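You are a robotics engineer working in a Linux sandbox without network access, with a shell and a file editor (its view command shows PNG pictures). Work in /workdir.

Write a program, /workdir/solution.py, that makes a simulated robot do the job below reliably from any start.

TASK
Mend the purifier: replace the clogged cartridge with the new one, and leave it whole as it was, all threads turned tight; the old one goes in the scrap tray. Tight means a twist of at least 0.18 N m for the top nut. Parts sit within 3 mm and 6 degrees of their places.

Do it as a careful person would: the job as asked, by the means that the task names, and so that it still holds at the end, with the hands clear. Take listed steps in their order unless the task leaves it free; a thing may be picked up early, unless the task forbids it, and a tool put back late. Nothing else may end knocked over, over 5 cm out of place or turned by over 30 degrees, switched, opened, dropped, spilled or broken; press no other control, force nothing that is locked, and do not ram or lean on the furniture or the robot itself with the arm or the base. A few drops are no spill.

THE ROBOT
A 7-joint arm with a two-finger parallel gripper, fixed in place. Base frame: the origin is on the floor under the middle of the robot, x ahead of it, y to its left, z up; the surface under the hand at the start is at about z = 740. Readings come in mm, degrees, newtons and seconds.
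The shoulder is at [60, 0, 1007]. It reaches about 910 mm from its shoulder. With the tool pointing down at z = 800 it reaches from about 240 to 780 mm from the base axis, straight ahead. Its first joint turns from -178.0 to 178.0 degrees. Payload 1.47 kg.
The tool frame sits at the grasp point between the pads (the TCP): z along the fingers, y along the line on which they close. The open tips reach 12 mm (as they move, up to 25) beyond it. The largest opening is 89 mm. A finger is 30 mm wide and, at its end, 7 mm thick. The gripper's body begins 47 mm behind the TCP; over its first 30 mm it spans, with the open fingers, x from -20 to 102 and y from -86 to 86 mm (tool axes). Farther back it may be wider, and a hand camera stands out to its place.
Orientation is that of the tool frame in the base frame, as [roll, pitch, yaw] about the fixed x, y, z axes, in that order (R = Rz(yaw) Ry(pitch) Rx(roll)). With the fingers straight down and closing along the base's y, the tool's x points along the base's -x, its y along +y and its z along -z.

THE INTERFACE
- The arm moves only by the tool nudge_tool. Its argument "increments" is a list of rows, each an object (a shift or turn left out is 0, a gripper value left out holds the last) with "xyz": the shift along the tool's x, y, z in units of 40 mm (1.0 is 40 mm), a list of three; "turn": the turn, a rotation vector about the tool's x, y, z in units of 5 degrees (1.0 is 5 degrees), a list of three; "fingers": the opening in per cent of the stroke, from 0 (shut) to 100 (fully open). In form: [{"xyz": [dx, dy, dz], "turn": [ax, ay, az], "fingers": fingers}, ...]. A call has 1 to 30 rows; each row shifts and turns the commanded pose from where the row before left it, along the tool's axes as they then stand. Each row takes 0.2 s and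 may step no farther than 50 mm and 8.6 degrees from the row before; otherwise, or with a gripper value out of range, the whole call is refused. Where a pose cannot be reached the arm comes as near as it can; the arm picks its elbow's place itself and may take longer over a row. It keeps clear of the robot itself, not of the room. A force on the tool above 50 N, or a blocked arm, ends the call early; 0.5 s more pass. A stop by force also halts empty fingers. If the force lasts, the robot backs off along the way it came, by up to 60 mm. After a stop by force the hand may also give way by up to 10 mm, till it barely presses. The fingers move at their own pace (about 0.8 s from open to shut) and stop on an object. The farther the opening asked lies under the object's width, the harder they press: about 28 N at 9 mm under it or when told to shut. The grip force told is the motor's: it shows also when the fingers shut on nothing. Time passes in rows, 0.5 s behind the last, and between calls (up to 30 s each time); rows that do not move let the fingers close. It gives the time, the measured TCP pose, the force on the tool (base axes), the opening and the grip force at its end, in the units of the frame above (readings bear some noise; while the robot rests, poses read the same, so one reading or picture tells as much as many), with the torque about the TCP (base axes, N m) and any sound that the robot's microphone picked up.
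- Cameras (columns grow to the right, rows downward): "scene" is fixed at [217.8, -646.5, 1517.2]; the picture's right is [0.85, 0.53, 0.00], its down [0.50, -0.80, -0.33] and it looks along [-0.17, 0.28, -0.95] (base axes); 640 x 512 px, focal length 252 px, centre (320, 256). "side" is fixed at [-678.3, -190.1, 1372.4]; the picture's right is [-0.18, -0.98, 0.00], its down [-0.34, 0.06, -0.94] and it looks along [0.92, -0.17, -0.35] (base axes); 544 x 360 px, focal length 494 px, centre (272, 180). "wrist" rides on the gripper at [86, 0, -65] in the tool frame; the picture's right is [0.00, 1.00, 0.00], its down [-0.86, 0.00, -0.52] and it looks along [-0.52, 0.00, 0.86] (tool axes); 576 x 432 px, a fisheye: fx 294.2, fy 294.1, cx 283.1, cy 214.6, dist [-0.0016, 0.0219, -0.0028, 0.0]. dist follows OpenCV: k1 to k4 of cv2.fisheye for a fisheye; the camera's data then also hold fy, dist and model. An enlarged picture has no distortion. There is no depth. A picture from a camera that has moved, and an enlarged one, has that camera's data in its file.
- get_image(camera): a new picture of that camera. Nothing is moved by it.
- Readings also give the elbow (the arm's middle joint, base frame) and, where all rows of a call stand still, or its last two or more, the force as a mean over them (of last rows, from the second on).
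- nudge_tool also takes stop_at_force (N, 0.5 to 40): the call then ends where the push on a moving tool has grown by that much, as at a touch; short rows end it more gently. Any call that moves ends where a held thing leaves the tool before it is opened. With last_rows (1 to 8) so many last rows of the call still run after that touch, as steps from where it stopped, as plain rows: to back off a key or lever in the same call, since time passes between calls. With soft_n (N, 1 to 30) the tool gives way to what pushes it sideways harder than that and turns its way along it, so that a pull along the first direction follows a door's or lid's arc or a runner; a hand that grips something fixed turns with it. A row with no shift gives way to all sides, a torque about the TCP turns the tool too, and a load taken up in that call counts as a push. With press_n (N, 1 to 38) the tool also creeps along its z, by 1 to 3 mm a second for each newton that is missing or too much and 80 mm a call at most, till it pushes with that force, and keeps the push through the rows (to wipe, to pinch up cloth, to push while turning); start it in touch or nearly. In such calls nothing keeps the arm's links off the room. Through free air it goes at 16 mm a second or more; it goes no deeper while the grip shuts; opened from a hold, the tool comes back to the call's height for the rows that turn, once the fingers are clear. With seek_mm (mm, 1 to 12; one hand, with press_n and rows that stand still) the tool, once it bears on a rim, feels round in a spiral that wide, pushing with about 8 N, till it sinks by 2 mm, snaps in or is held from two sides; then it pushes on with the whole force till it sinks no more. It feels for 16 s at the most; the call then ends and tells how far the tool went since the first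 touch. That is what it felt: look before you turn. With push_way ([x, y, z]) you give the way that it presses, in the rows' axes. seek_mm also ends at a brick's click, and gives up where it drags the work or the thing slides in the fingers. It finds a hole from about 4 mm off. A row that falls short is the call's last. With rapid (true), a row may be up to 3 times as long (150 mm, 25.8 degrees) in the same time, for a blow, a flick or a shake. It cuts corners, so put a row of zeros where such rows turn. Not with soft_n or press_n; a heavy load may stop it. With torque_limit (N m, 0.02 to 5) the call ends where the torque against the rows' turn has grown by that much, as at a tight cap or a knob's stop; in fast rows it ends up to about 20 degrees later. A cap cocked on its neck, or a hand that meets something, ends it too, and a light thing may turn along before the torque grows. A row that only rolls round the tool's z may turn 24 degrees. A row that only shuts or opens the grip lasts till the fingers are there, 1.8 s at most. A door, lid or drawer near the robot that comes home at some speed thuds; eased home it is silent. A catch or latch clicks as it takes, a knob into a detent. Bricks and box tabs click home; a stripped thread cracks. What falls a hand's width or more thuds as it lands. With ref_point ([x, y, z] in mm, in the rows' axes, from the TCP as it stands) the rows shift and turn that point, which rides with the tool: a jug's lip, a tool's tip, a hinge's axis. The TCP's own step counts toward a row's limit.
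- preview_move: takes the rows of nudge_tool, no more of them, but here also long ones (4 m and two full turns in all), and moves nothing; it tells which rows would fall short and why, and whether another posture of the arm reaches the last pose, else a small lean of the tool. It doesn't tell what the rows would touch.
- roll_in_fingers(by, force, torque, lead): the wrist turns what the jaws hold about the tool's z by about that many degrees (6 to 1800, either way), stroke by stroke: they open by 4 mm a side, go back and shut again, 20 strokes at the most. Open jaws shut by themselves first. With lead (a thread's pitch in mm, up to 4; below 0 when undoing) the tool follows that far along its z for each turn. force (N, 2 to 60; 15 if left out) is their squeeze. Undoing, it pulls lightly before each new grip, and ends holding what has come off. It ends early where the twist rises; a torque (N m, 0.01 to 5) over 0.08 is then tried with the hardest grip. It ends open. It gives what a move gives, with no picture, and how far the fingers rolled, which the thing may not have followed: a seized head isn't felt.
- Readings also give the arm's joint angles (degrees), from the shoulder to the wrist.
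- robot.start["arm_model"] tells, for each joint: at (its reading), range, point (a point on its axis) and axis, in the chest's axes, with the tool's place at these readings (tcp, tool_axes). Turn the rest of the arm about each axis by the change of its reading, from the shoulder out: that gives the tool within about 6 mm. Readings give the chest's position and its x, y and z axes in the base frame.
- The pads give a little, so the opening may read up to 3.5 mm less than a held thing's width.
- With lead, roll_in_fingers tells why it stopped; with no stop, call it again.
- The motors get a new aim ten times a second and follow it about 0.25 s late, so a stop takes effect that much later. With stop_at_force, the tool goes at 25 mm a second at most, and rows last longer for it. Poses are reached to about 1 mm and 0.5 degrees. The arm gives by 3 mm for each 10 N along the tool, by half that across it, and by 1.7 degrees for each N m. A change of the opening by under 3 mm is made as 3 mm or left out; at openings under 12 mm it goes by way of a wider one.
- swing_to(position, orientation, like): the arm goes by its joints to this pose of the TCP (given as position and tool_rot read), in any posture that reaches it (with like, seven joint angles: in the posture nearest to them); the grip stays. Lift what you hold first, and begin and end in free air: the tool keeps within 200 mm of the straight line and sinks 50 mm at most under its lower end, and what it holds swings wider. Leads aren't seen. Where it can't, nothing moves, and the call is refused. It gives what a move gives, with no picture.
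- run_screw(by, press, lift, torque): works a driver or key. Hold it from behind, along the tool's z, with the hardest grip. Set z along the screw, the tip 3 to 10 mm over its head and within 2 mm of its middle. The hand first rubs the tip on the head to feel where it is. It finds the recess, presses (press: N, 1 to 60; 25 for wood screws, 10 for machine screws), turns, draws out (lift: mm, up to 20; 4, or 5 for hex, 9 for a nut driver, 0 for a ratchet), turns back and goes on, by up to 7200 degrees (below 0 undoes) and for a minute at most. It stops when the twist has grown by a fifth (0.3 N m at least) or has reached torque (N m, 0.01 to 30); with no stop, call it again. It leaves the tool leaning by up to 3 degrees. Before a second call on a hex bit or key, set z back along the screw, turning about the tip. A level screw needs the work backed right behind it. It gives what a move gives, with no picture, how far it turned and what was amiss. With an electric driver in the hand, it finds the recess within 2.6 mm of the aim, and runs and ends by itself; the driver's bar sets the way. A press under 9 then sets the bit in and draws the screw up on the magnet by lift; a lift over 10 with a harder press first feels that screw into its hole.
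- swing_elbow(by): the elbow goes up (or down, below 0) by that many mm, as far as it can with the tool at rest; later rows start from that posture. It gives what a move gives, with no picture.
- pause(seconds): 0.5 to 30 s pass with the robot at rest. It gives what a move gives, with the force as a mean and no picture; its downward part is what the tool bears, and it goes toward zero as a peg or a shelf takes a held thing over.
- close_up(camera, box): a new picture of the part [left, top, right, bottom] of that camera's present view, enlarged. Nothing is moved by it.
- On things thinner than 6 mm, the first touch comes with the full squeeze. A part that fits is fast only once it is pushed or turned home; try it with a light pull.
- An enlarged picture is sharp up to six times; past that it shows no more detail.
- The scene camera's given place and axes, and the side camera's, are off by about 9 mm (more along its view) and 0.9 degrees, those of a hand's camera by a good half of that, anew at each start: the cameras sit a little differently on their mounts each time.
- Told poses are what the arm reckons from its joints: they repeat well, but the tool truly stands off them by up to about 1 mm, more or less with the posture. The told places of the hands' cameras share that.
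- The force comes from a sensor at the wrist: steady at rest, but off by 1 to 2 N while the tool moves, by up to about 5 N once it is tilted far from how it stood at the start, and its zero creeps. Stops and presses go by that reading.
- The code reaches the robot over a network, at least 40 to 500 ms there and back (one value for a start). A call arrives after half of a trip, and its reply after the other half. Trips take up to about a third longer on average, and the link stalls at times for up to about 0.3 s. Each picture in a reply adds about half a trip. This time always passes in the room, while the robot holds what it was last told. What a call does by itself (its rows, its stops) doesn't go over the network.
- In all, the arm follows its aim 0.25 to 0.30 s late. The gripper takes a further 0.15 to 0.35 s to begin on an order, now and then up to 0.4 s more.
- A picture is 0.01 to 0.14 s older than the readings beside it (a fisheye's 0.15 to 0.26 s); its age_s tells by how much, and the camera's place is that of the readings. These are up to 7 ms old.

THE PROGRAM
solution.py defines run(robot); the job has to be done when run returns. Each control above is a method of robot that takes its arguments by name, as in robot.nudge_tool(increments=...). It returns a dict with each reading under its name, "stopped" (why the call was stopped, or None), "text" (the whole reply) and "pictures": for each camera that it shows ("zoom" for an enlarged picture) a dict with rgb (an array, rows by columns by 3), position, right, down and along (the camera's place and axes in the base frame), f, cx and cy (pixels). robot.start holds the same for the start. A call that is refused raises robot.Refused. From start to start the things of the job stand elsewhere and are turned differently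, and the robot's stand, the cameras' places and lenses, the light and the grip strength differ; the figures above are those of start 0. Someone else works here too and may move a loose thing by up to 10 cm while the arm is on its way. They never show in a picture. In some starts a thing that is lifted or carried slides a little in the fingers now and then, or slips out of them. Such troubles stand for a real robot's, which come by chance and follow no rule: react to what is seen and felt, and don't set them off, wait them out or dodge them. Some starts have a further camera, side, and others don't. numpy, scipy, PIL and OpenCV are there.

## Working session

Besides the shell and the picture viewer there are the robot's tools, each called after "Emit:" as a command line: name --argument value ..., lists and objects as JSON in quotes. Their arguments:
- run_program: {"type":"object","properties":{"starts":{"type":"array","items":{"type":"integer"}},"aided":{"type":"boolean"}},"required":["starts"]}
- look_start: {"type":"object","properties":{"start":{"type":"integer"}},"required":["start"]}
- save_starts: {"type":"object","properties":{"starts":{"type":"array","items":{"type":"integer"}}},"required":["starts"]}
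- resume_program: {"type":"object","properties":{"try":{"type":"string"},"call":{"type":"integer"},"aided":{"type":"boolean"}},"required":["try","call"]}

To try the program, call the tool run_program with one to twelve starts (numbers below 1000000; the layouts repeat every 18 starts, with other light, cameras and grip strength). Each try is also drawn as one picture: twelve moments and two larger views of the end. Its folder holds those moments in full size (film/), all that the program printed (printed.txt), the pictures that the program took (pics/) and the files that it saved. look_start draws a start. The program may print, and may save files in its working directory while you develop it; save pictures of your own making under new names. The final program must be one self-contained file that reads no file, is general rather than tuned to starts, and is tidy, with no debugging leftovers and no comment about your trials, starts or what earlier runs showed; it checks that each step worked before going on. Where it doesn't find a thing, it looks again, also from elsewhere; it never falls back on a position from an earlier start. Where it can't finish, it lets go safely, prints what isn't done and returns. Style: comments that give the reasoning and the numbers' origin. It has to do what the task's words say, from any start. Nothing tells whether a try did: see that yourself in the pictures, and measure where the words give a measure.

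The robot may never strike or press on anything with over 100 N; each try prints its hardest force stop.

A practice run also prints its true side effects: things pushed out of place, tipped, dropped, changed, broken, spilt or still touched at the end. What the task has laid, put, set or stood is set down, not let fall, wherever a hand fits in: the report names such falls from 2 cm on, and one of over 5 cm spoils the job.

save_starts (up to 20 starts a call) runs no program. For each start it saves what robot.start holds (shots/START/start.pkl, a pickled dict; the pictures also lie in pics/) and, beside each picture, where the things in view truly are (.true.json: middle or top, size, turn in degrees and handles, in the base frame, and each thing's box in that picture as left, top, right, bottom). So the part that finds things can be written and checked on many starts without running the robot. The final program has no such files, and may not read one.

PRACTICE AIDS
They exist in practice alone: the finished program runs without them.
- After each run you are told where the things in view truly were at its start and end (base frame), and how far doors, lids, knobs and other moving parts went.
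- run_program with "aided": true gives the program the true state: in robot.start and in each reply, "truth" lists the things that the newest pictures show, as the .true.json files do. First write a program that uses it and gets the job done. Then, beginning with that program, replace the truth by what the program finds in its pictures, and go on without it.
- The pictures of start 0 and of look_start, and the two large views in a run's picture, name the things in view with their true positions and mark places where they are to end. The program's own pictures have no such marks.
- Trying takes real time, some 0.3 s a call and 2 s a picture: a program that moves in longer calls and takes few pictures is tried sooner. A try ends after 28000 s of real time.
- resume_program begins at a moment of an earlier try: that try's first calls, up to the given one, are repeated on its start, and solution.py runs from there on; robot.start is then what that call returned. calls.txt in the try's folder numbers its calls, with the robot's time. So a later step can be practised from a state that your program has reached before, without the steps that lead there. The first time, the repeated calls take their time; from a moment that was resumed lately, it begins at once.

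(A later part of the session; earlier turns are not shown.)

```bash
cd /workdir; ls runs runs/006*; cat runs/006*/printed.txt
```

```text
runs:
002_start0
003_start0
004_start0
005_start0
006_start0
006_start1

runs/006_start0:
calls.txt
film
film.png
pics
printed.txt
shots.pkl
solution.py

runs/006_start1:
calls.txt
film
film.png
pics
printed.txt
shots.pkl
solution.py
[swing] 2.7/3 p=[379.6, -366.6, 1169.9] d=[-0.   0.4 -0.1] e=[0.1 0.2 0.1] F=[-0.3, -0.1, 0.3] Mz=0.01 w=88.7 g=0.1 J=[-48, -21, 0, 116, 0, 54, 0] 
[go] 4.7/6 p=[445.0, -442.2, 974.5] d=[-0.3  0.2 -0.5] e=[-0.1 -0.1 -0.1] F=[-0.1, 0.0, 0.2] Mz=0.01 w=88.7 g=0.1 J=[-47, 5, -2, 122, 0, 23, 0] 
[go] 6.4/9 p=[452.2, -449.9, 955.6] d=[0.3 0.  0.6] e=[-0.3  0.   0. ] F=[-0.3, 0.1, 0.4] Mz=0.0 w=88.7 g=0.1 J=[-47, 25, -2, 85, 1, 69, 0] 
[] 8.2/12 p=[452.1, -450.2, 955.1] d=[ 0.2 -0.3  0.1] e=[-0.1 -0.1  0.4] F=[0.0, -0.2, 0.6] Mz=0.0 w=88.7 g=0.1 J=[-60, 26, 14, 85, -6, 70, -116] 
[] 11.1/17 p=[451.7, -449.8, 954.5] d=[-0.2  0.1 -0.5] e=[-0.1 -0.2 -0.4] F=[-0.2, 0.1, 0.0] Mz=0.0 w=88.7 g=0.0 J=[-34, 26, -20, 86, 9, 70, 115] 
[] 12.8/20 p=[465.3, -464.9, 945.0] d=[0.3 0.1 0. ] e=[ 0.1 -0.1 -0.2] F=[-0.2, 0.3, -0.1] Mz=-0.01 w=88.7 g=0.1 J=[-31, 32, -25, 79, 14, 71, 142] 
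[go] 14.3/22 p=[465.2, -464.9, 926.6] d=[0.2 0.1 0.1] e=[ 0.1 -0.1 -0.2] F=[-0.2, -0.1, 0.2] Mz=0.0 w=50.0 g=0.1 J=[-31, 33, -25, 82, 14, 69, 142] 
[grip] 16.0/26 p=[465.0, -465.4, 926.8] d=[ 0.  -0.4  0.3] e=[-0.  -0.1 -0.2] F=[-0.2, 0.2, 0.4] Mz=0.0 w=36.0 g=28.0 J=[-31, 33, -25, 82, 14, 69, 142] 
[turn] 19.6/40 p=[465.3, -465.4, 927.9] d=[ 0.3 -0.4 -0.6] e=[-0.1  0.1 -0.1] F=[0.2, -0.5, -2.0] Mz=-0.02 w=36.0 g=27.2 J=[-68, 33, 26, 81, -15, 69, -141] 
   truth top nut [465.0, -465.0, 911.0] 0 165.0
[back] 23.9/47 p=[465.2, -464.8, 928.0] d=[0.2 0.2 0.5] e=[-0.1 -0.2  0. ] F=[0.0, 0.2, -0.1] Mz=0.0 w=46.1 g=0.0 J=[-30, 33, -26, 82, 15, 69, 142] 
[grip] 25.6/52 p=[464.6, -465.2, 928.2] d=[-0.4 -0.2  0.7] e=[-0.1 -0.2 -0.2] F=[-0.8, -1.2, 0.1] Mz=-0.03 w=36.0 g=28.0 J=[-30, 33, -26, 82, 14, 69, 142] 
[turn] 29.3/67 p=[465.1, -464.8, 929.1] d=[ 0.1  0.2 -0.5] e=[-0.1  0.1 -0.1] F=[-0.5, 0.0, 0.1] Mz=0.02 w=36.0 g=27.7 J=[-67, 33, 25, 81, -14, 69, -142] 
   truth top nut [465.0, -465.0, 912.0] 0 105.0
[pull] 30.6/73 p=[465.1, -464.8, 929.1] d=[ 0.1  0.2 -4.5] e=[-0.1  0.2 -0.2] F=[-0.2, 0.1, -0.8] Mz=0.01 w=36.0 g=28.1 J=[-67, 33, 25, 81, -14, 69, -142] stopped in row 1: the force on the tool changed by as much as was asked; the commanded pose now lies on the row's line, as far along as the tool got
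[back] 34.7/79 p=[465.2, -465.1, 928.1] d=[ 0.1 -0.3  0. ] e=[-0.  -0.3 -0.1] F=[-0.2, 0.0, -0.2] Mz=-0.01 w=46.1 g=0.1 J=[-30, 33, -26, 82, 15, 69, 142] 
[grip] 36.6/84 p=[465.1, -465.1, 928.2] d=[ 0.  -0.3  0.1] e=[-0.1 -0.2  0. ] F=[-0.4, -1.1, 0.1] Mz=-0.02 w=36.0 g=27.4 J=[-30, 33, -26, 82, 15, 69, 142] 
[turn] 40.4/94 p=[465.2, -464.9, 929.3] d=[ 0.1 -0.1 -0.8] e=[0.1 0.  0.2] F=[0.1, -0.1, -1.7] Mz=-0.01 w=36.0 g=28.4 J=[-66, 32, 23, 81, -13, 69, -142] 
   truth top nut [465.0, -465.0, 913.0] 0 45.0
[back] 44.7/101 p=[465.0, -464.7, 929.5] d=[-0.1  0.1  0.4] e=[ 0.2 -0.3 -0.2] F=[-0.3, -0.1, -0.3] Mz=-0.01 w=46.1 g=0.1 J=[-30, 33, -26, 81, 15, 69, 142] 
[grip] 46.1/103 p=[465.1, -465.1, 929.8] d=[ 0.  -0.3  0.7] e=[ 0.1 -0.3  0. ] F=[-0.4, -0.1, -0.1] Mz=-0.01 w=36.0 g=28.0 J=[-30, 33, -26, 81, 15, 69, 142] 
[turn] 49.8/112 p=[465.0, -465.3, 930.9] d=[-0.1 -0.5 -0.3] e=[ 0.  -0.2  0.4] F=[-0.2, 0.4, 0.1] Mz=-0.03 w=36.0 g=27.6 J=[-66, 32, 23, 81, -13, 69, -143] 
   truth top nut [465.0, -465.0, 914.0] 0 -14.0
[pull] 51.1/116 p=[465.0, -465.3, 930.9] d=[-0.1 -0.5 -4.3] e=[ 0.  -0.2  0.4] F=[-0.1, 0.4, -0.9] Mz=0.0 w=36.0 g=27.8 J=[-66, 32, 22, 81, -13, 69, -143] stopped in row 1: the force on the tool changed by as much as was asked; the commanded pose now lies on the row's line, as far along as the tool got
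[back] 55.1/120 p=[464.7, -465.3, 930.1] d=[-0.3  0.   0.2] e=[ 0.   0.1 -0.6] F=[0.1, 0.4, -0.2] Mz=-0.02 w=46.1 g=0.0 J=[-28, 33, -28, 81, 16, 70, 141] 
[grip] 57.1/124 p=[464.9, -465.0, 929.9] d=[-0.1  0.3  0. ] e=[ 0.1  0.  -0.2] F=[-0.3, 0.4, 0.0] Mz=-0.02 w=35.5 g=27.8 J=[-28, 33, -28, 81, 16, 70, 141] 
[turn] 61.5/135 p=[465.1, -465.2, 930.9] d=[ 0.1  0.1 -1. ] e=[ 0.1  0.  -0.2] F=[0.4, -0.5, -3.7] Mz=0.0 w=35.5 g=28.1 J=[-64, 32, 21, 81, -12, 69, -143] 
   truth top nut [465.0, -465.0, 915.0] 0 -74.0
[back] 66.3/142 p=[465.4, -464.7, 931.4] d=[0.4 0.6 0.5] e=[-0.1 -0.1 -0.3] F=[0.0, 0.2, 0.0] Mz=-0.02 w=45.6 g=0.1 J=[-27, 34, -30, 81, 17, 70, 140] 
[grip] 68.3/146 p=[465.1, -465.1, 931.5] d=[0.1 0.2 0.6] e=[-0.2 -0.1 -0.4] F=[-0.6, -0.7, -0.1] Mz=-0.02 w=35.5 g=27.7 J=[-27, 33, -30, 81, 17, 70, 140] 
[turn] 72.0/155 p=[465.3, -465.3, 932.4] d=[ 0.3  0.  -0.6] e=[ 0.1  0.2 -0. ] F=[-0.6, -0.6, 0.3] Mz=-0.02 w=35.5 g=28.0 J=[-63, 32, 20, 81, -11, 70, -144] 
   truth top nut [465.0, -465.0, 916.0] 0 -134.0
[pull] 73.3/159 p=[465.3, -465.3, 932.4] d=[ 0.3  0.  -4.6] e=[ 0.2  0.2 -0.1] F=[-0.2, -0.2, -0.2] Mz=-0.03 w=35.5 g=27.8 J=[-63, 32, 20, 80, -11, 70, -144] stopped in row 1: the force on the tool changed by as much as was asked; the commanded pose now lies on the row's line, as far along as the tool got
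[back] 77.4/163 p=[464.8, -465.0, 931.7] d=[-0.5  0.3  0.3] e=[-0.3 -0.5 -0.4] F=[-0.5, 0.1, -0.1] Mz=-0.01 w=46.1 g=0.1 J=[-27, 34, -30, 81, 17, 70, 140] 
[grip] 78.8/166 p=[464.9, -465.2, 931.7] d=[-0.4  0.1  0.3] e=[-0.  -0.1 -0.3] F=[-2.8, 0.0, 0.2] Mz=0.01 w=35.5 g=28.0 J=[-27, 34, -30, 81, 17, 70, 140] 
[turn] 82.5/174 p=[465.0, -464.9, 932.9] d=[-0.3  0.4 -0.5] e=[ 0.  -0.1 -0.1] F=[-1.2, -0.6, -1.8] Mz=0.02 w=35.5 g=28.6 J=[-63, 32, 19, 81, -11, 69, -144] 
   truth top nut [465.0, -465.0, 917.0] 0 166.0
[back] 86.7/180 p=[465.3, -465.0, 932.9] d=[0.  0.3 0.5] e=[-0.1 -0.4 -0.4] F=[-0.5, 0.1, -0.2] Mz=-0.01 w=45.6 g=0.0 J=[-27, 34, -31, 81, 18, 70, 140] 
[grip] 88.0/182 p=[465.1, -465.4, 932.7] d=[-0.2 -0.1  0.3] e=[-0.1 -0.4 -0.3] F=[-0.7, -0.1, 0.3] Mz=0.0 w=35.5 g=27.8 J=[-27, 34, -31, 81, 18, 70, 140] 
[turn] 91.6/189 p=[465.4, -465.0, 935.0] d=[0.1 0.3 0.5] e=[-0.  -0.3  0.1] F=[-0.5, 0.3, -0.4] Mz=-0.01 w=35.5 g=27.7 J=[-63, 32, 19, 81, -10, 69, -144] 
   truth top nut [466.0, -465.0, 920.0] 0 106.0
[pull] 92.7/192 p=[465.4, -465.0, 938.4] d=[ 0.1  0.3 -0.1] e=[-0.  -0.3 -0. ] F=[-0.6, 0.2, -0.4] Mz=-0.01 w=35.5 g=27.7 J=[-63, 32, 19, 80, -10, 70, -144] 
[] 94.9/195 p=[464.9, -465.2, 947.2] d=[-0.4  0.1  0.7] e=[-0.3 -0.1  0. ] F=[-0.4, 0.4, -0.6] Mz=-0.01 w=35.5 g=27.7 J=[-44, 30, -7, 80, 3, 70, -2] 
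   truth top nut [466.0, -465.0, 932.0] 0 -44.0
[] 98.2/200 p=[471.0, -287.3, 781.1] d=[ 1.1 -0.9  1.1] e=[ 0.1 -0.2 -0.2] F=[-0.5, 0.3, -0.3] Mz=-0.01 w=35.5 g=28.6 J=[-36, 22, 2, 121, -1, 36, 0] 
[set] 100.3/203 p=[470.6, -286.6, 765.7] d=[ 0.7 -0.2 10.7] e=[ 0.1 -0.2 -0.2] F=[-0.5, 0.4, 0.5] Mz=-0.01 w=35.5 g=27.9 J=[-36, 24, 1, 122, -1, 34, 0] stopped in row 8: the force on the tool changed by as much as was asked; the commanded pose now lies on the row's line, as far along as the tool got
   truth top nut [471.0, -287.0, 750.0] 0 -30.0
[] 102.2/205 p=[469.8, -286.0, 829.3] d=[-0.1  0.4 -0.7] e=[-0.   0.   0.1] F=[-0.7, 0.5, -0.2] Mz=-0.02 w=54.4 g=0.1 J=[-36, 16, 1, 121, 0, 43, 0] 
   truth top nut [471.0, -287.0, 750.0] 0 -30.0
[] 104.6/208 p=[466.0, -464.2, 951.4] d=[1.  0.8 1.4] e=[-0.1  0.3  0.3] F=[0.1, 0.4, 0.2] Mz=-0.03 w=54.7 g=0.2 J=[-42, 12, -6, 117, 3, 21, -2] 
[go] 106.5/212 p=[399.2, -389.4, 930.4] d=[-0.1  0.2  0.4] e=[-0.4 -0.3  0.1] F=[-0.7, 0.3, 0.2] Mz=-0.02 w=54.7 g=0.1 J=[-42, 10, -7, 110, 2, 59, -1] 
[swing] 3.8/4 p=[331.0, -492.9, 1170.0] d=[-0.3  0.2  0. ] e=[-0.1 -0.   0.1] F=[-0.1, -0.3, -0.3] Mz=0.02 w=88.7 g=0.0 J=[-56, -6, -4, 103, -1, 52, 0] 
[go] 6.6/8 p=[379.5, -581.0, 975.7] d=[-0.  -0.3  0.7] e=[-0.  -0.2  0.1] F=[-0.2, -0.4, -0.5] Mz=0.03 w=88.7 g=0.1 J=[-60, 18, -2, 104, 2, 28, -1] 
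[go] 8.6/12 p=[384.7, -589.8, 955.6] d=[ 0.3 -0.3  0.6] e=[ 0.2 -0.1  0.2] F=[0.0, -0.2, -0.4] Mz=0.0 w=88.7 g=0.0 J=[-60, 46, -2, 52, 2, 82, -1] 
[] 11.4/16 p=[384.4, -589.2, 955.1] d=[0.  0.3 0.1] e=[ 0.1  0.1 -0. ] F=[0.1, 0.1, -0.1] Mz=0.0 w=88.7 g=0.0 J=[-69, 47, 15, 52, -11, 83, -115] 
[] 14.5/20 p=[384.4, -589.2, 954.8] d=[ 0.   0.3 -0.2] e=[-0.   0.  -0.1] F=[-0.2, 0.2, -0.7] Mz=0.0 w=88.7 g=0.1 J=[-50, 47, -22, 52, 16, 83, 114] 
[] 16.6/24 p=[394.3, -607.2, 945.2] d=[ 0.3 -0.2  0.2] e=[ 0.1  0.1 -0.1] F=[-0.4, 0.1, -0.1] Mz=0.0 w=88.7 g=0.1 J=[-53, 58, -24, 35, 20, 90, 144] 
[go] 18.2/26 p=[393.7, -606.9, 926.4] d=[-0.3  0.1 -0.1] e=[ 0.1  0.2 -0. ] F=[-0.2, -0.1, 0.0] Mz=0.0 w=49.9 g=0.1 J=[-52, 56, -25, 42, 20, 85, 143] 
[grip] 20.6/32 p=[393.9, -606.7, 926.5] d=[-0.1  0.3  0. ] e=[ 0.2  0.1 -0. ] F=[-0.2, 0.2, 0.2] Mz=0.03 w=34.8 g=24.4 J=[-52, 56, -25, 42, 20, 85, 143] 
[turn] 24.3/48 p=[394.2, -606.3, 927.5] d=[ 0.2  0.7 -1. ] e=[ 0.2 -0.1  0.2] F=[-1.6, 4.5, -2.7] Mz=-0.02 w=34.8 g=24.1 J=[-68, 55, 17, 42, -14, 84, -146] 
   truth top nut [394.0, -607.0, 911.0] 0 165.0
[back] 29.4/57 p=[393.8, -606.8, 927.7] d=[-0.2  0.2  0.2] e=[-0.3 -0.1 -0.1] F=[-0.4, 0.3, -0.4] Mz=0.01 w=46.1 g=0.0 J=[-50, 56, -28, 43, 23, 84, 142] 
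[grip] 30.9/62 p=[394.1, -606.6, 927.8] d=[0.1 0.4 0.3] e=[-0.3 -0.1 -0. ] F=[0.6, 0.8, -0.1] Mz=0.02 w=34.8 g=24.8 J=[-50, 56, -28, 43, 23, 85, 142] 
[turn] 34.6/78 p=[394.4, -606.5, 928.9] d=[ 0.4  0.5 -0.7] e=[-0.1  0.1  0.1] F=[-0.5, 0.4, -1.9] Mz=0.03 w=34.8 g=25.3 J=[-67, 54, 14, 43, -12, 84, -146] 
   truth top nut [394.0, -607.0, 912.0] 0 105.0
[back] 39.0/86 p=[394.6, -606.8, 928.8] d=[0.6 0.2 0.2] e=[-0.1 -0.  -0.3] F=[-0.3, -0.3, -0.9] Mz=0.01 w=46.1 g=0.1 J=[-50, 56, -29, 42, 24, 86, 142] 
[grip] 40.4/90 p=[394.6, -606.8, 928.8] d=[0.6 0.2 0.2] e=[-0.1 -0.1 -0. ] F=[0.1, 0.1, -0.7] Mz=-0.01 w=34.8 g=25.1 J=[-50, 56, -29, 42, 24, 86, 142] 
[turn] 44.9/103 p=[394.6, -607.1, 929.7] d=[ 0.6 -0.1 -0.9] e=[-0.1  0.1  0.2] F=[0.0, 0.4, -3.7] Mz=0.02 w=34.8 g=24.7 J=[-66, 54, 13, 42, -11, 84, -146] 
   truth top nut [394.0, -607.0, 913.0] 0 45.0
[back] 50.8/112 p=[394.0, -607.3, 929.0] d=[ 0.  -0.3 -0.6] e=[-0.1 -0.2 -0.1] F=[0.2, 0.1, -0.6] Mz=0.0 w=46.1 g=0.1 J=[-50, 56, -30, 42, 24, 86, 142] 
[grip] 52.9/116 p=[394.4, -606.9, 929.2] d=[ 0.4  0.1 -0.4] e=[-0.  -0.2 -0. ] F=[1.1, 1.4, -0.5] Mz=0.01 w=34.8 g=24.8 J=[-50, 56, -30, 42, 25, 86, 142] 
[turn] 56.6/127 p=[394.4, -606.5, 930.4] d=[ 0.4  0.5 -1.3] e=[0.  0.  0.4] F=[0.1, 4.5, -2.0] Mz=-0.03 w=34.8 g=25.2 J=[-66, 54, 12, 42, -10, 84, -147] 
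   truth top nut [394.0, -607.0, 914.0] 0 -15.0
[back] 61.6/135 p=[394.1, -607.4, 930.6] d=[ 0.1 -0.4 -0.1] e=[ 0.  0. -0.] F=[0.6, 0.4, 0.1] Mz=0.0 w=46.1 g=0.1 J=[-50, 57, -30, 41, 25, 86, 142] 
[grip] 63.5/138 p=[394.3, -606.9, 930.4] d=[ 0.3  0.1 -0.3] e=[ 0.3 -0.1  0.1] F=[0.0, 2.4, -0.5] Mz=0.01 w=34.8 g=24.5 J=[-50, 57, -30, 40, 25, 87, 142] 
[turn] 67.2/149 p=[394.4, -606.8, 931.4] d=[ 0.4  0.2 -1.3] e=[ 0.1 -0.1  0.5] F=[-0.8, 4.1, -2.0] Mz=-0.02 w=34.8 g=24.4 J=[-66, 55, 12, 42, -10, 85, -147] 
   truth top nut [394.0, -607.0, 915.0] 0 -75.0
[back] 72.5/158 p=[393.9, -607.1, 931.2] d=[-0.1 -0.1 -0.5] e=[-0.2  0.1 -0.2] F=[0.7, -0.3, -0.3] Mz=0.0 w=46.1 g=0.1 J=[-50, 57, -31, 42, 25, 86, 142] 
[grip] 74.0/161 p=[394.2, -606.6, 930.9] d=[ 0.2  0.4 -0.8] e=[ 0.  0. -0.] F=[1.0, 1.5, -0.4] Mz=0.01 w=34.8 g=24.5 J=[-50, 57, -30, 41, 25, 86, 142] 
[turn] 77.9/172 p=[394.4, -606.5, 932.4] d=[ 0.4  0.5 -1.3] e=[0.1 0.1 0.4] F=[0.2, 4.6, -2.7] Mz=-0.02 w=34.8 g=24.6 J=[-66, 55, 12, 41, -10, 85, -147] 
   truth top nut [394.0, -607.0, 916.0] 0 -135.0
[back] 82.8/178 p=[394.0, -606.9, 932.4] d=[ 0.   0.1 -0.3] e=[-0.3  0.1 -0. ] F=[0.1, -0.3, -0.5] Mz=0.0 w=46.1 g=0.1 J=[-50, 57, -31, 42, 25, 86, 142] 
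[grip] 84.1/180 p=[394.0, -606.9, 932.8] d=[0.  0.1 0.1] e=[ 0.1 -0.2 -0. ] F=[1.0, 1.6, 1.9] Mz=0.02 w=34.8 g=25.5 J=[-50, 57, -30, 40, 25, 87, 142] 
[turn] 87.8/189 p=[394.4, -606.4, 934.1] d=[ 0.4  0.6 -0.7] e=[ 0.1 -0.2  0.3] F=[0.7, 3.2, 0.3] Mz=0.0 w=34.8 g=24.5 J=[-66, 55, 12, 41, -9, 85, -147] 
   truth top nut [394.0, -607.0, 917.0] 0 165.0
[pull] 89.1/193 p=[394.4, -606.5, 934.1] d=[ 0.4  0.5 -4.7] e=[ 0.2 -0.3  0.3] F=[0.6, 3.1, -4.1] Mz=0.0 w=34.8 g=24.8 J=[-66, 55, 12, 41, -9, 85, -147] 
[] 91.4/198 p=[394.0, -607.2, 934.7] d=[  0.   -0.2 -12.1] e=[ 1.  -0.  -0.3] F=[1.1, 1.7, -19.5] Mz=-0.01 w=34.8 g=24.3 J=[-58, 58, -9, 35, 8, 88, -2] 
   truth top nut [395.0, -606.0, 917.0] 0 14.0
[] 94.2/211 p=[406.9, -373.5, 924.5] d=[  7.   -6.8 144.5] e=[-1.1 -1.3  0.1] F=[2.3, 0.2, -13.0] Mz=0.03 w=34.5 g=24.9 J=[-41, 9, -7, 114, 2, 56, -1] stopped in row 9: the force on the tool passed its limit at 99 N (the readings are from after the stop); the commanded pose is now the measured one
      stops so far: 1, the hardest at 99 N
[set] 95.4/214 p=[406.9, -373.5, 924.6] d=[  7.   -6.8 169.6] e=[-0.1 -0.1  0. ] F=[-3.0, 5.8, -4.8] Mz=0.01 w=34.5 g=24.5 J=[-41, 9, -7, 114, 2, 55, -1] stopped in row 2: the force on the tool changed by as much as was asked; the commanded pose now lies on the row's line, as far along as the tool got
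      stops so far: 1, the hardest at 99 N
   truth top nut [404.0, -370.0, 917.0] 0 27.0
[] 98.0/220 p=[407.3, -374.8, 904.3] d=[ 7.4 -8.1 74.3] e=[-0.9 -0.7 -0.1] F=[-2.5, 3.0, 6.6] Mz=0.05 w=55.7 g=1.6 J=[-40, 10, -7, 117, 2, 51, -1] stopped in row 4: the force on the tool passed its limit at 61 N (the readings are from after the stop); the commanded pose is now the measured one
      stops so far: 2, the hardest at 99 N
   truth top nut [404.0, -370.0, 917.0] 0 28.0
[] 100.7/226 p=[393.8, -607.5, 947.1] d=[-0.2 -0.5 -2.9] e=[-0.1 -0.4 -0.2] F=[-0.1, 0.2, -0.9] Mz=0.01 w=55.7 g=0.0 J=[-51, 26, -12, 98, 11, 26, -7] 
      stops so far: 2, the hardest at 99 N
[go] 102.9/229 p=[345.9, -520.2, 926.6] d=[ 0.1 -0.8 -3.4] e=[-0.5 -0.3 -0.1] F=[-0.4, -0.1, -0.8] Mz=0.01 w=55.7 g=0.0 J=[-50, 26, -14, 90, 7, 64, -4] 
      stops so far: 2, the hardest at 99 N
```

```bash
cd /workdir; cat > dev/ms.py <<'E'
import sys,pickle
import numpy as np, cv2
from PIL import Image, ImageDraw
# usage: ms.py run cols size tag...
S=pickle.load(open(f'runs/{sys.argv[1]}/shots.pkl','rb')); cols=int(sys.argv[2]); sz=int(sys.argv[3])
sel=[s for t in sys.argv[4:] for i,s in enumerate(S) if s['tag']==t or t==str(i)]
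M=Image.new('RGB',(sz*cols,sz*((len(sel)+cols-1)//cols)))
for j,s in enumerate(sel):
    im=Image.fromarray(s['pic']['rgb']); im.thumbnail((sz,sz)); ImageDraw.Draw(im).text((3,3),s['tag'],fill=(255,255,0)); M.paste(im,(j%cols*sz,j//cols*sz))
M.save('/tmp/a.png')
E
python3 dev/ms.py 006_start0 4 450 c1 c2 c3 c4 c5 "nut park" h1 h2
```

```text
(no output)
```

View /tmp/a.png

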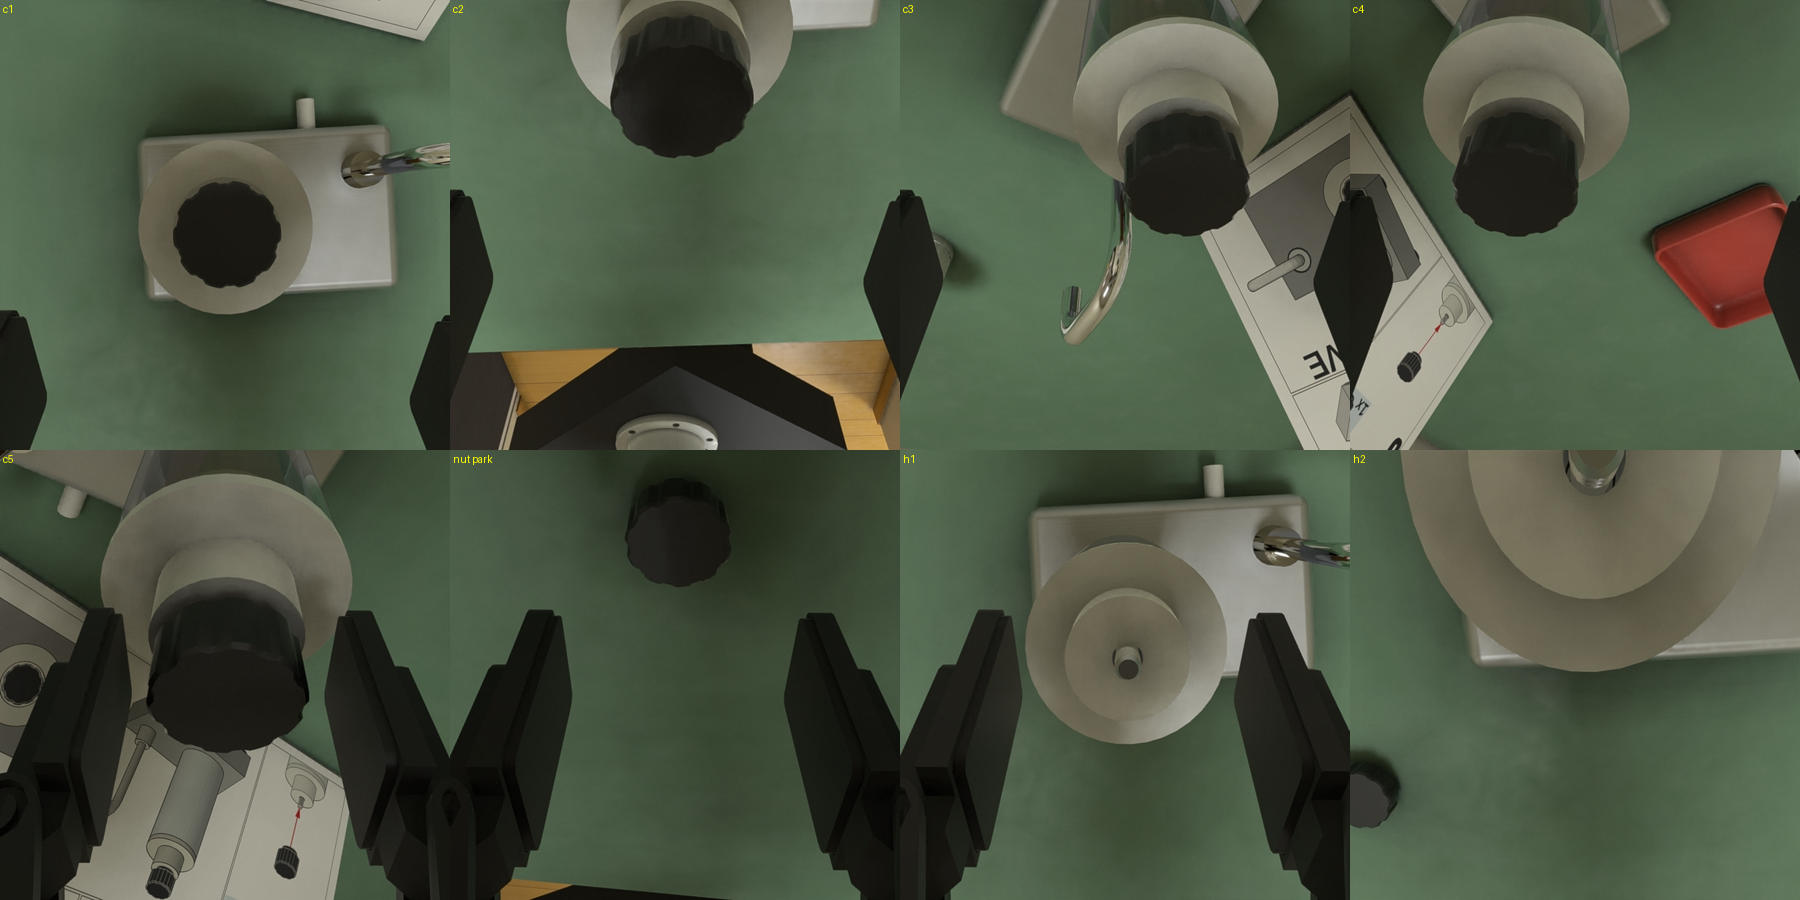

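```bash
cd /workdir; cat > dev/vis.py <<'E'
import math
import numpy as np
import cv2
from scipy.optimize import least_squares
from scipy.spatial.transform import Rotation as Rot
UP = np.array([0.0, 0.0, 1.0])

def unit(v):
    return v / np.linalg.norm(v, axis=-1, keepdims=True)

def turned(vector):
    return cv2.Rodrigues(np.asarray(vector, float))[0]

class View:
    def __init__(self, picture, mount=np.zeros(6), hand=None):
        self.picture, self.hand = picture, hand
        self.rgb = picture['rgb'].astype(np.float32)
        self.height, self.width = self.rgb.shape[:2]
        self.focal = np.array([picture['f'], picture.get('fy', picture['f'])])
        self.centre = np.array([picture['cx'], picture['cy']]) - 0.5
        self.dist = picture['dist'] if picture.get('model') == 'fisheye' else None
        self.blurs = {}
        self.remount(mount)

    def remount(self, mount):
        told = np.array([self.picture[k] for k in ('right', 'down', 'along')], float).T
        self.eye = self.picture['position'] + told @ mount[:3]
        self.axes = told @ turned(np.radians(mount[3:]))

    def project(self, points):
        c = (points - self.eye) @ self.axes
        if self.dist is None:
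            return c[..., :2] / np.maximum(c[..., 2:], 1e-3) * self.focal + self.centre
        off = np.maximum(np.linalg.norm(c[..., :2], axis=-1, keepdims=True), 1e-9)
        angle = np.arctan2(off, c[..., 2:])
        bent = angle * (1 + sum(k * angle ** (2 * i + 2) for i, k in enumerate(self.dist)))
        return c[..., :2] / off * bent * self.focal + self.centre

    def inside(self, uv, margin=2):
        return ((uv > margin) & (uv < [self.width - 1 - margin, self.height - 1 - margin])).all(-1)

    def colours(self, uv, blur=0.7):
        if blur not in self.blurs:
            self.blurs[blur] = cv2.GaussianBlur(self.rgb, (0, 0), blur)
        flat = uv.reshape(-1, uv.shape[-2], 2).astype(np.float32)
        out = cv2.remap(self.blurs[blur], flat, None, cv2.INTER_LINEAR, borderMode=cv2.BORDER_REPLICATE)
        return out.reshape(uv.shape[:-1] + (3,))

    def behind_fingers(self, points):
        if self.hand is None:
            return np.zeros(points.shape[:-1], bool)
        tcp, axes, opening = self.hand
        eye = (self.eye - tcp) @ axes
        way = (points - tcp) @ axes - eye
        way = np.where(np.abs(way) < 1e-9, 1e-9, way)
        hidden = np.zeros(points.shape[:-1], bool)
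        for side in (-1, 1):
            a = (np.array([-17, side * (opening / 2 - 1.5), -90]) - eye) / way
            b = (np.array([17, side * (opening / 2 + 24), tip_reach(opening) + 2]) - eye) / way
            hidden |= np.minimum(a, b).max(-1) < np.minimum(np.maximum(a, b).min(-1), 1.0)
        return hidden

def tip_reach(opening):
    return math.sqrt(55 ** 2 - (opening / 2 - 9) ** 2) - 30

def outline(shape, foot, axes, view, n=48):
    """Points on visible edges, in the part's frame, with tangents."""
    eye = (view.eye - foot) @ axes
    a = (np.arange(n) + 0.5) * 2 * np.pi / n
    ring = np.c_[np.cos(a), np.sin(a), 0 * a]
    pts, tans, ids = [], [], []
    for i, (r, z) in enumerate(shape['rims']):
        pts.append(ring * r + z * UP); tans.append(np.cross(UP, ring)); ids.append(np.full(n, i))
    far = math.hypot(eye[0], eye[1])
    for i, (r, z0, z1) in enumerate(shape.get('walls', [])):
        if far > 1.05 * r:
            for side in (-1, 1):
                b = math.atan2(eye[1], eye[0]) + side * math.acos(r / far)
                z = np.linspace(z0, z1, max(4, int((z1 - z0) / 3)))[1:-1]
                pts.append(np.c_[0 * z + r * math.cos(b), 0 * z + r * math.sin(b), z]); tans.append(np.tile(UP, (len(z), 1)))
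                ids.append(np.full(len(z), 100 + i))
    pts, tans, ids = np.vstack(pts), np.vstack(tans), np.concatenate(ids)
    way = eye - pts
    free = np.ones(len(pts), bool)
    for r, z0, z1 in shape['solids']:
        qa = (way[:, :2] ** 2).sum(1) + 1e-9
        qb = (way[:, :2] * pts[:, :2]).sum(1)
        disc = qb ** 2 - qa * ((pts[:, :2] ** 2).sum(1) - (r - 0.1) ** 2)
        root = np.sqrt(np.maximum(disc, 0))
        za, zb = (z0 + 0.1 - pts[:, 2]) / way[:, 2], (z1 - 0.1 - pts[:, 2]) / way[:, 2]
        enter = np.maximum(np.maximum((-qb - root) / qa, np.minimum(za, zb)), 0)
        free &= ~((disc > 0) & (enter < np.minimum((-qb + root) / qa, np.maximum(za, zb))))
    world = foot + pts @ axes.T
    uv = view.project(world)
    free &= view.inside(uv) & ~view.behind_fingers(world)
    along = unit(view.project(world + 0.1 * tans @ axes.T) - uv + 1e-12)
    return pts[free], uv[free], np.c_[along[:, 1], -along[:, 0]][free], ids[free]

def nearest_edges(view, uv, normal, reach):
    steps = np.arange(-reach - 1, reach + 1.1, 0.5)
    along = normal @ np.array([[0, 1], [-1, 0]])
    line = uv[:, None] + steps[:, None] * normal[:, None]
    profile = sum(view.colours(line + k * along[:, None]) for k in (-2, 0, 2)) / 3
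    slope = np.linalg.norm(profile[:, 2:] - profile[:, :-2], axis=-1)
    steps = steps[1:-1]
    peak = (slope[:, 1:-1] >= slope[:, :-2]) & (slope[:, 1:-1] > slope[:, 2:])
    merit = np.sqrt(slope[:, 1:-1]) * peak * np.exp(-0.5 * (steps[1:-1] / (0.8 * reach)) ** 2)
    k = merit.argmax(1) + 1
    i = np.arange(len(uv))
    a, b, c = slope[i, k - 1], slope[i, k], slope[i, k + 1]
    shift = steps[k] + 0.25 * np.clip((a - c) / np.minimum(a - 2 * b + c, -1e-6), -1, 1)
    weight = np.clip((b - 2) / 8, 0, 1) * (merit.max(1) > 0)
    return uv + shift[:, None] * normal, weight

def slide(view, shape, foot, axes, shifts, blur):
    pts, uv, normal, _ = outline(shape, foot, axes, view, 32)
    moved = view.project((foot + pts @ axes.T)[None] + shifts[:, None])
    slope = np.linalg.norm(view.colours(moved + blur * normal, blur) - view.colours(moved - blur * normal, blur), axis=-1)
    score = (np.sqrt(np.minimum(slope, 60)) * view.inside(moved)).mean(1)
    return foot + shifts[score.argmax()]

def grid(*spans):
    return np.stack(np.meshgrid(*[np.linspace(-s, s, n) for s, n in spans]), -1).reshape(-1, len(spans))

def draw(view, shape, foot, axes=np.eye(3), scale=1):
    im = view.rgb.astype(np.uint8).copy()
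    im = cv2.resize(im, None, fx=scale, fy=scale, interpolation=cv2.INTER_CUBIC)
    pts, uv, normal, ids = outline(shape, foot, axes, view, 64)
    for p in uv: cv2.circle(im, tuple(np.round(((p + .5) * scale - .5) * 16).astype(int)), 14, (255, 0, 255), -1, cv2.LINE_AA, 4)
    return im
E
cat > dev/cal.py <<'E'
import sys,pickle; sys.path.insert(0,'dev')
from vis import *
np.set_printoptions(precision=2,suppress=True,linewidth=200)
def TOP(g=(36,142,36,136,20,160,17.6,179.2,164)):
    return dict(rims=[(g[0],g[1]),(g[2],g[3]),(g[4],g[5]),(g[6],g[7]),(g[6],g[8])],walls=[(g[4],g[1],g[5]),(g[6],g[8],g[7])],solids=[(36,32,g[1]),(g[4],g[1],g[5]),(g[6],g[8],g[7])])
I=np.eye(3)
def calibrate(views,shape,foot,mount,reaches=(8,5,3,2)):
    for reach in reaches:
        obs=[]
        for v in views:
            v.remount(mount); pts,uv,n,ids=outline(shape,foot,I,v); e,w=nearest_edges(v,uv,n,reach); obs.append((v,pts,n,e,w,ids))
        def res(x):
            out=[]
            for v,pts,n,e,w,ids in obs:
                v.remount(x[3:]); out.append(((v.project(x[:3]+pts)-e)*n).sum(1)*w)
            return np.r_[np.concatenate(out),x[3:6]/5,x[6:]/.5]
        x=least_squares(res,np.r_[foot,mount],loss='soft_l1',f_scale=reach/4,x_scale=[1]*6+[.3]*3).x
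        foot,mount=x[:3],x[3:]
    res(x)
    return foot,mount,obs
if __name__=='__main__':
  for run in sys.argv[1:]:
    S=pickle.load(open(f'runs/{run}/shots.pkl','rb'))
    V=[View(s['pic'],hand=(s['p'],s['R'],s['w'])) for s in S if s['tag'] in ('look','c1','c2','c3','c4','c5')]
    c=[t for t in S[0]['truth'] if t['name']=='top nut'][0]['centre']; foot=np.array([c[0],c[1],740.])
    shape=TOP(); F=[]
    for v in V:
        f=slide(v,shape,foot,I,grid((10,11),(10,11),(9,7)),3 if v.dist is None else 1); f=slide(v,shape,f,I,grid((2,7),(2,7),(3,7)),1); F.append(f); print(f-foot)
    def res(x):
        out=[]
        for v,f in zip(V,F):
            v.remount(np.zeros(6)); a=(f+160*UP-v.eye)@v.axes; v.remount(x[3:]); out.append((x[:3]+160*UP-v.eye)@v.axes-a)
        return np.r_[np.concatenate(out),x[3:6]/10,x[6:]/.5]
    x=least_squares(res,np.r_[foot,np.zeros(6)],loss='soft_l1').x; print(x)
    foot,mount,obs=calibrate(V,shape,x[:3],x[3:]); print(foot,mount)
    for v,pts,n,e,w,ids in obs:
        r=((v.project(foot+pts)-e)*n).sum(1); print({int(i):(round(float(np.median(r[ids==i])),1),round(float(np.std(r[ids==i])),1)) for i in np.unique(ids)})
    ims=[cv2.resize(draw(v,shape,foot),(576,576)) for v in V]
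    cv2.imwrite('/tmp/a.png',np.vstack([np.hstack(ims[:3]),np.hstack(ims[3:])])[...,::-1])
E
time python3 dev/cal.py 006_start1 006_start0
```

```text
[ 0.   -5.33 -8.  ]
[-2. -4. -1.]
[-2.   -3.33 -2.  ]
[ 4.   -1.33 -2.  ]
[-0.67  3.33 -3.  ]
[ 1.33  3.33 -3.  ]
[ 394.42 -607.46  740.1    -3.91    1.93   -1.69   -0.19    0.12    0.08]
[ 394.23 -607.39  739.38] [-3.61  1.63 -1.05 -0.05 -0.01  0.36]
{0: (0.1, 0.4), 1: (-0.5, 0.3), 2: (-0.3, 1.6), 3: (0.1, 0.7), 4: (-0.7, 0.7), 100: (2.2, 0.1), 101: (-0.3, 0.1)}
{0: (0.1, 0.3), 2: (0.1, 1.0), 3: (1.0, 1.5)}
{0: (-0.4, 0.6), 2: (0.1, 0.7), 3: (0.4, 1.2), 4: (0.5, 1.0), 100: (0.5, 1.1), 101: (-0.7, 0.7)}
{0: (-0.1, 0.5), 1: (-1.2, 0.6), 2: (-0.3, 0.2), 3: (0.6, 1.3), 4: (-0.2, 1.4), 100: (-0.3, 0.7), 101: (0.8, 0.9)}
{0: (0.4, 0.7), 1: (-0.5, 0.4), 2: (0.3, 0.7), 3: (-0.0, 1.2), 4: (0.2, 1.2), 100: (-0.2, 0.5), 101: (1.2, 1.6)}
{0: (0.5, 0.6), 1: (-0.5, 0.6), 2: (0.5, 0.7), 3: (-0.0, 1.2), 4: (0.6, 1.1), 100: (-0.1, 0.5), 101: (1.3, 1.6)}
[-2.   -0.67 -3.  ]
[-2.    0.67  1.  ]
[-1.33 -1.33  2.  ]
[2. 0. 2.]
[0.   2.67 3.  ]
[0.67 2.67 3.  ]
[ 465.33 -464.52  739.15   -1.98   -1.53    2.44   -0.02   -0.04   -0.05]
[ 465.52 -464.52  739.05] [-2.55 -1.37  2.83  0.12  0.14 -0.31]
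{0: (0.1, 0.2), 1: (-0.4, 0.2), 2: (-0.6, 1.3), 3: (0.0, 0.8), 4: (-0.1, 1.0), 100: (-0.9, 1.8), 101: (0.3, 0.1)}
{0: (-0.2, 0.5), 2: (0.0, 0.8), 3: (0.9, 1.4)}
{0: (-0.2, 1.6), 2: (0.1, 1.4), 3: (-0.3, 1.3), 4: (0.3, 1.3), 100: (-0.9, 1.2), 101: (-0.2, 1.0)}
{0: (0.6, 1.4), 1: (0.5, 0.5), 2: (0.8, 1.4), 3: (-0.0, 1.3), 4: (0.3, 1.4), 100: (0.3, 0.8), 101: (0.2, 0.8)}
{0: (0.2, 0.8), 1: (-1.1, 1.2), 2: (-0.6, 0.6), 3: (0.4, 1.4), 4: (-0.5, 1.4), 100: (-0.0, 0.5), 101: (0.5, 1.3)}
{0: (0.0, 0.4), 1: (-1.1, 0.6), 2: (0.4, 0.5), 3: (0.1, 1.1), 4: (-0.4, 1.2), 100: (0.1, 0.5), 101: (-0.1, 1.9)}
real	0m1.588s
user	0m1.396s
sys	0m0.303s
```

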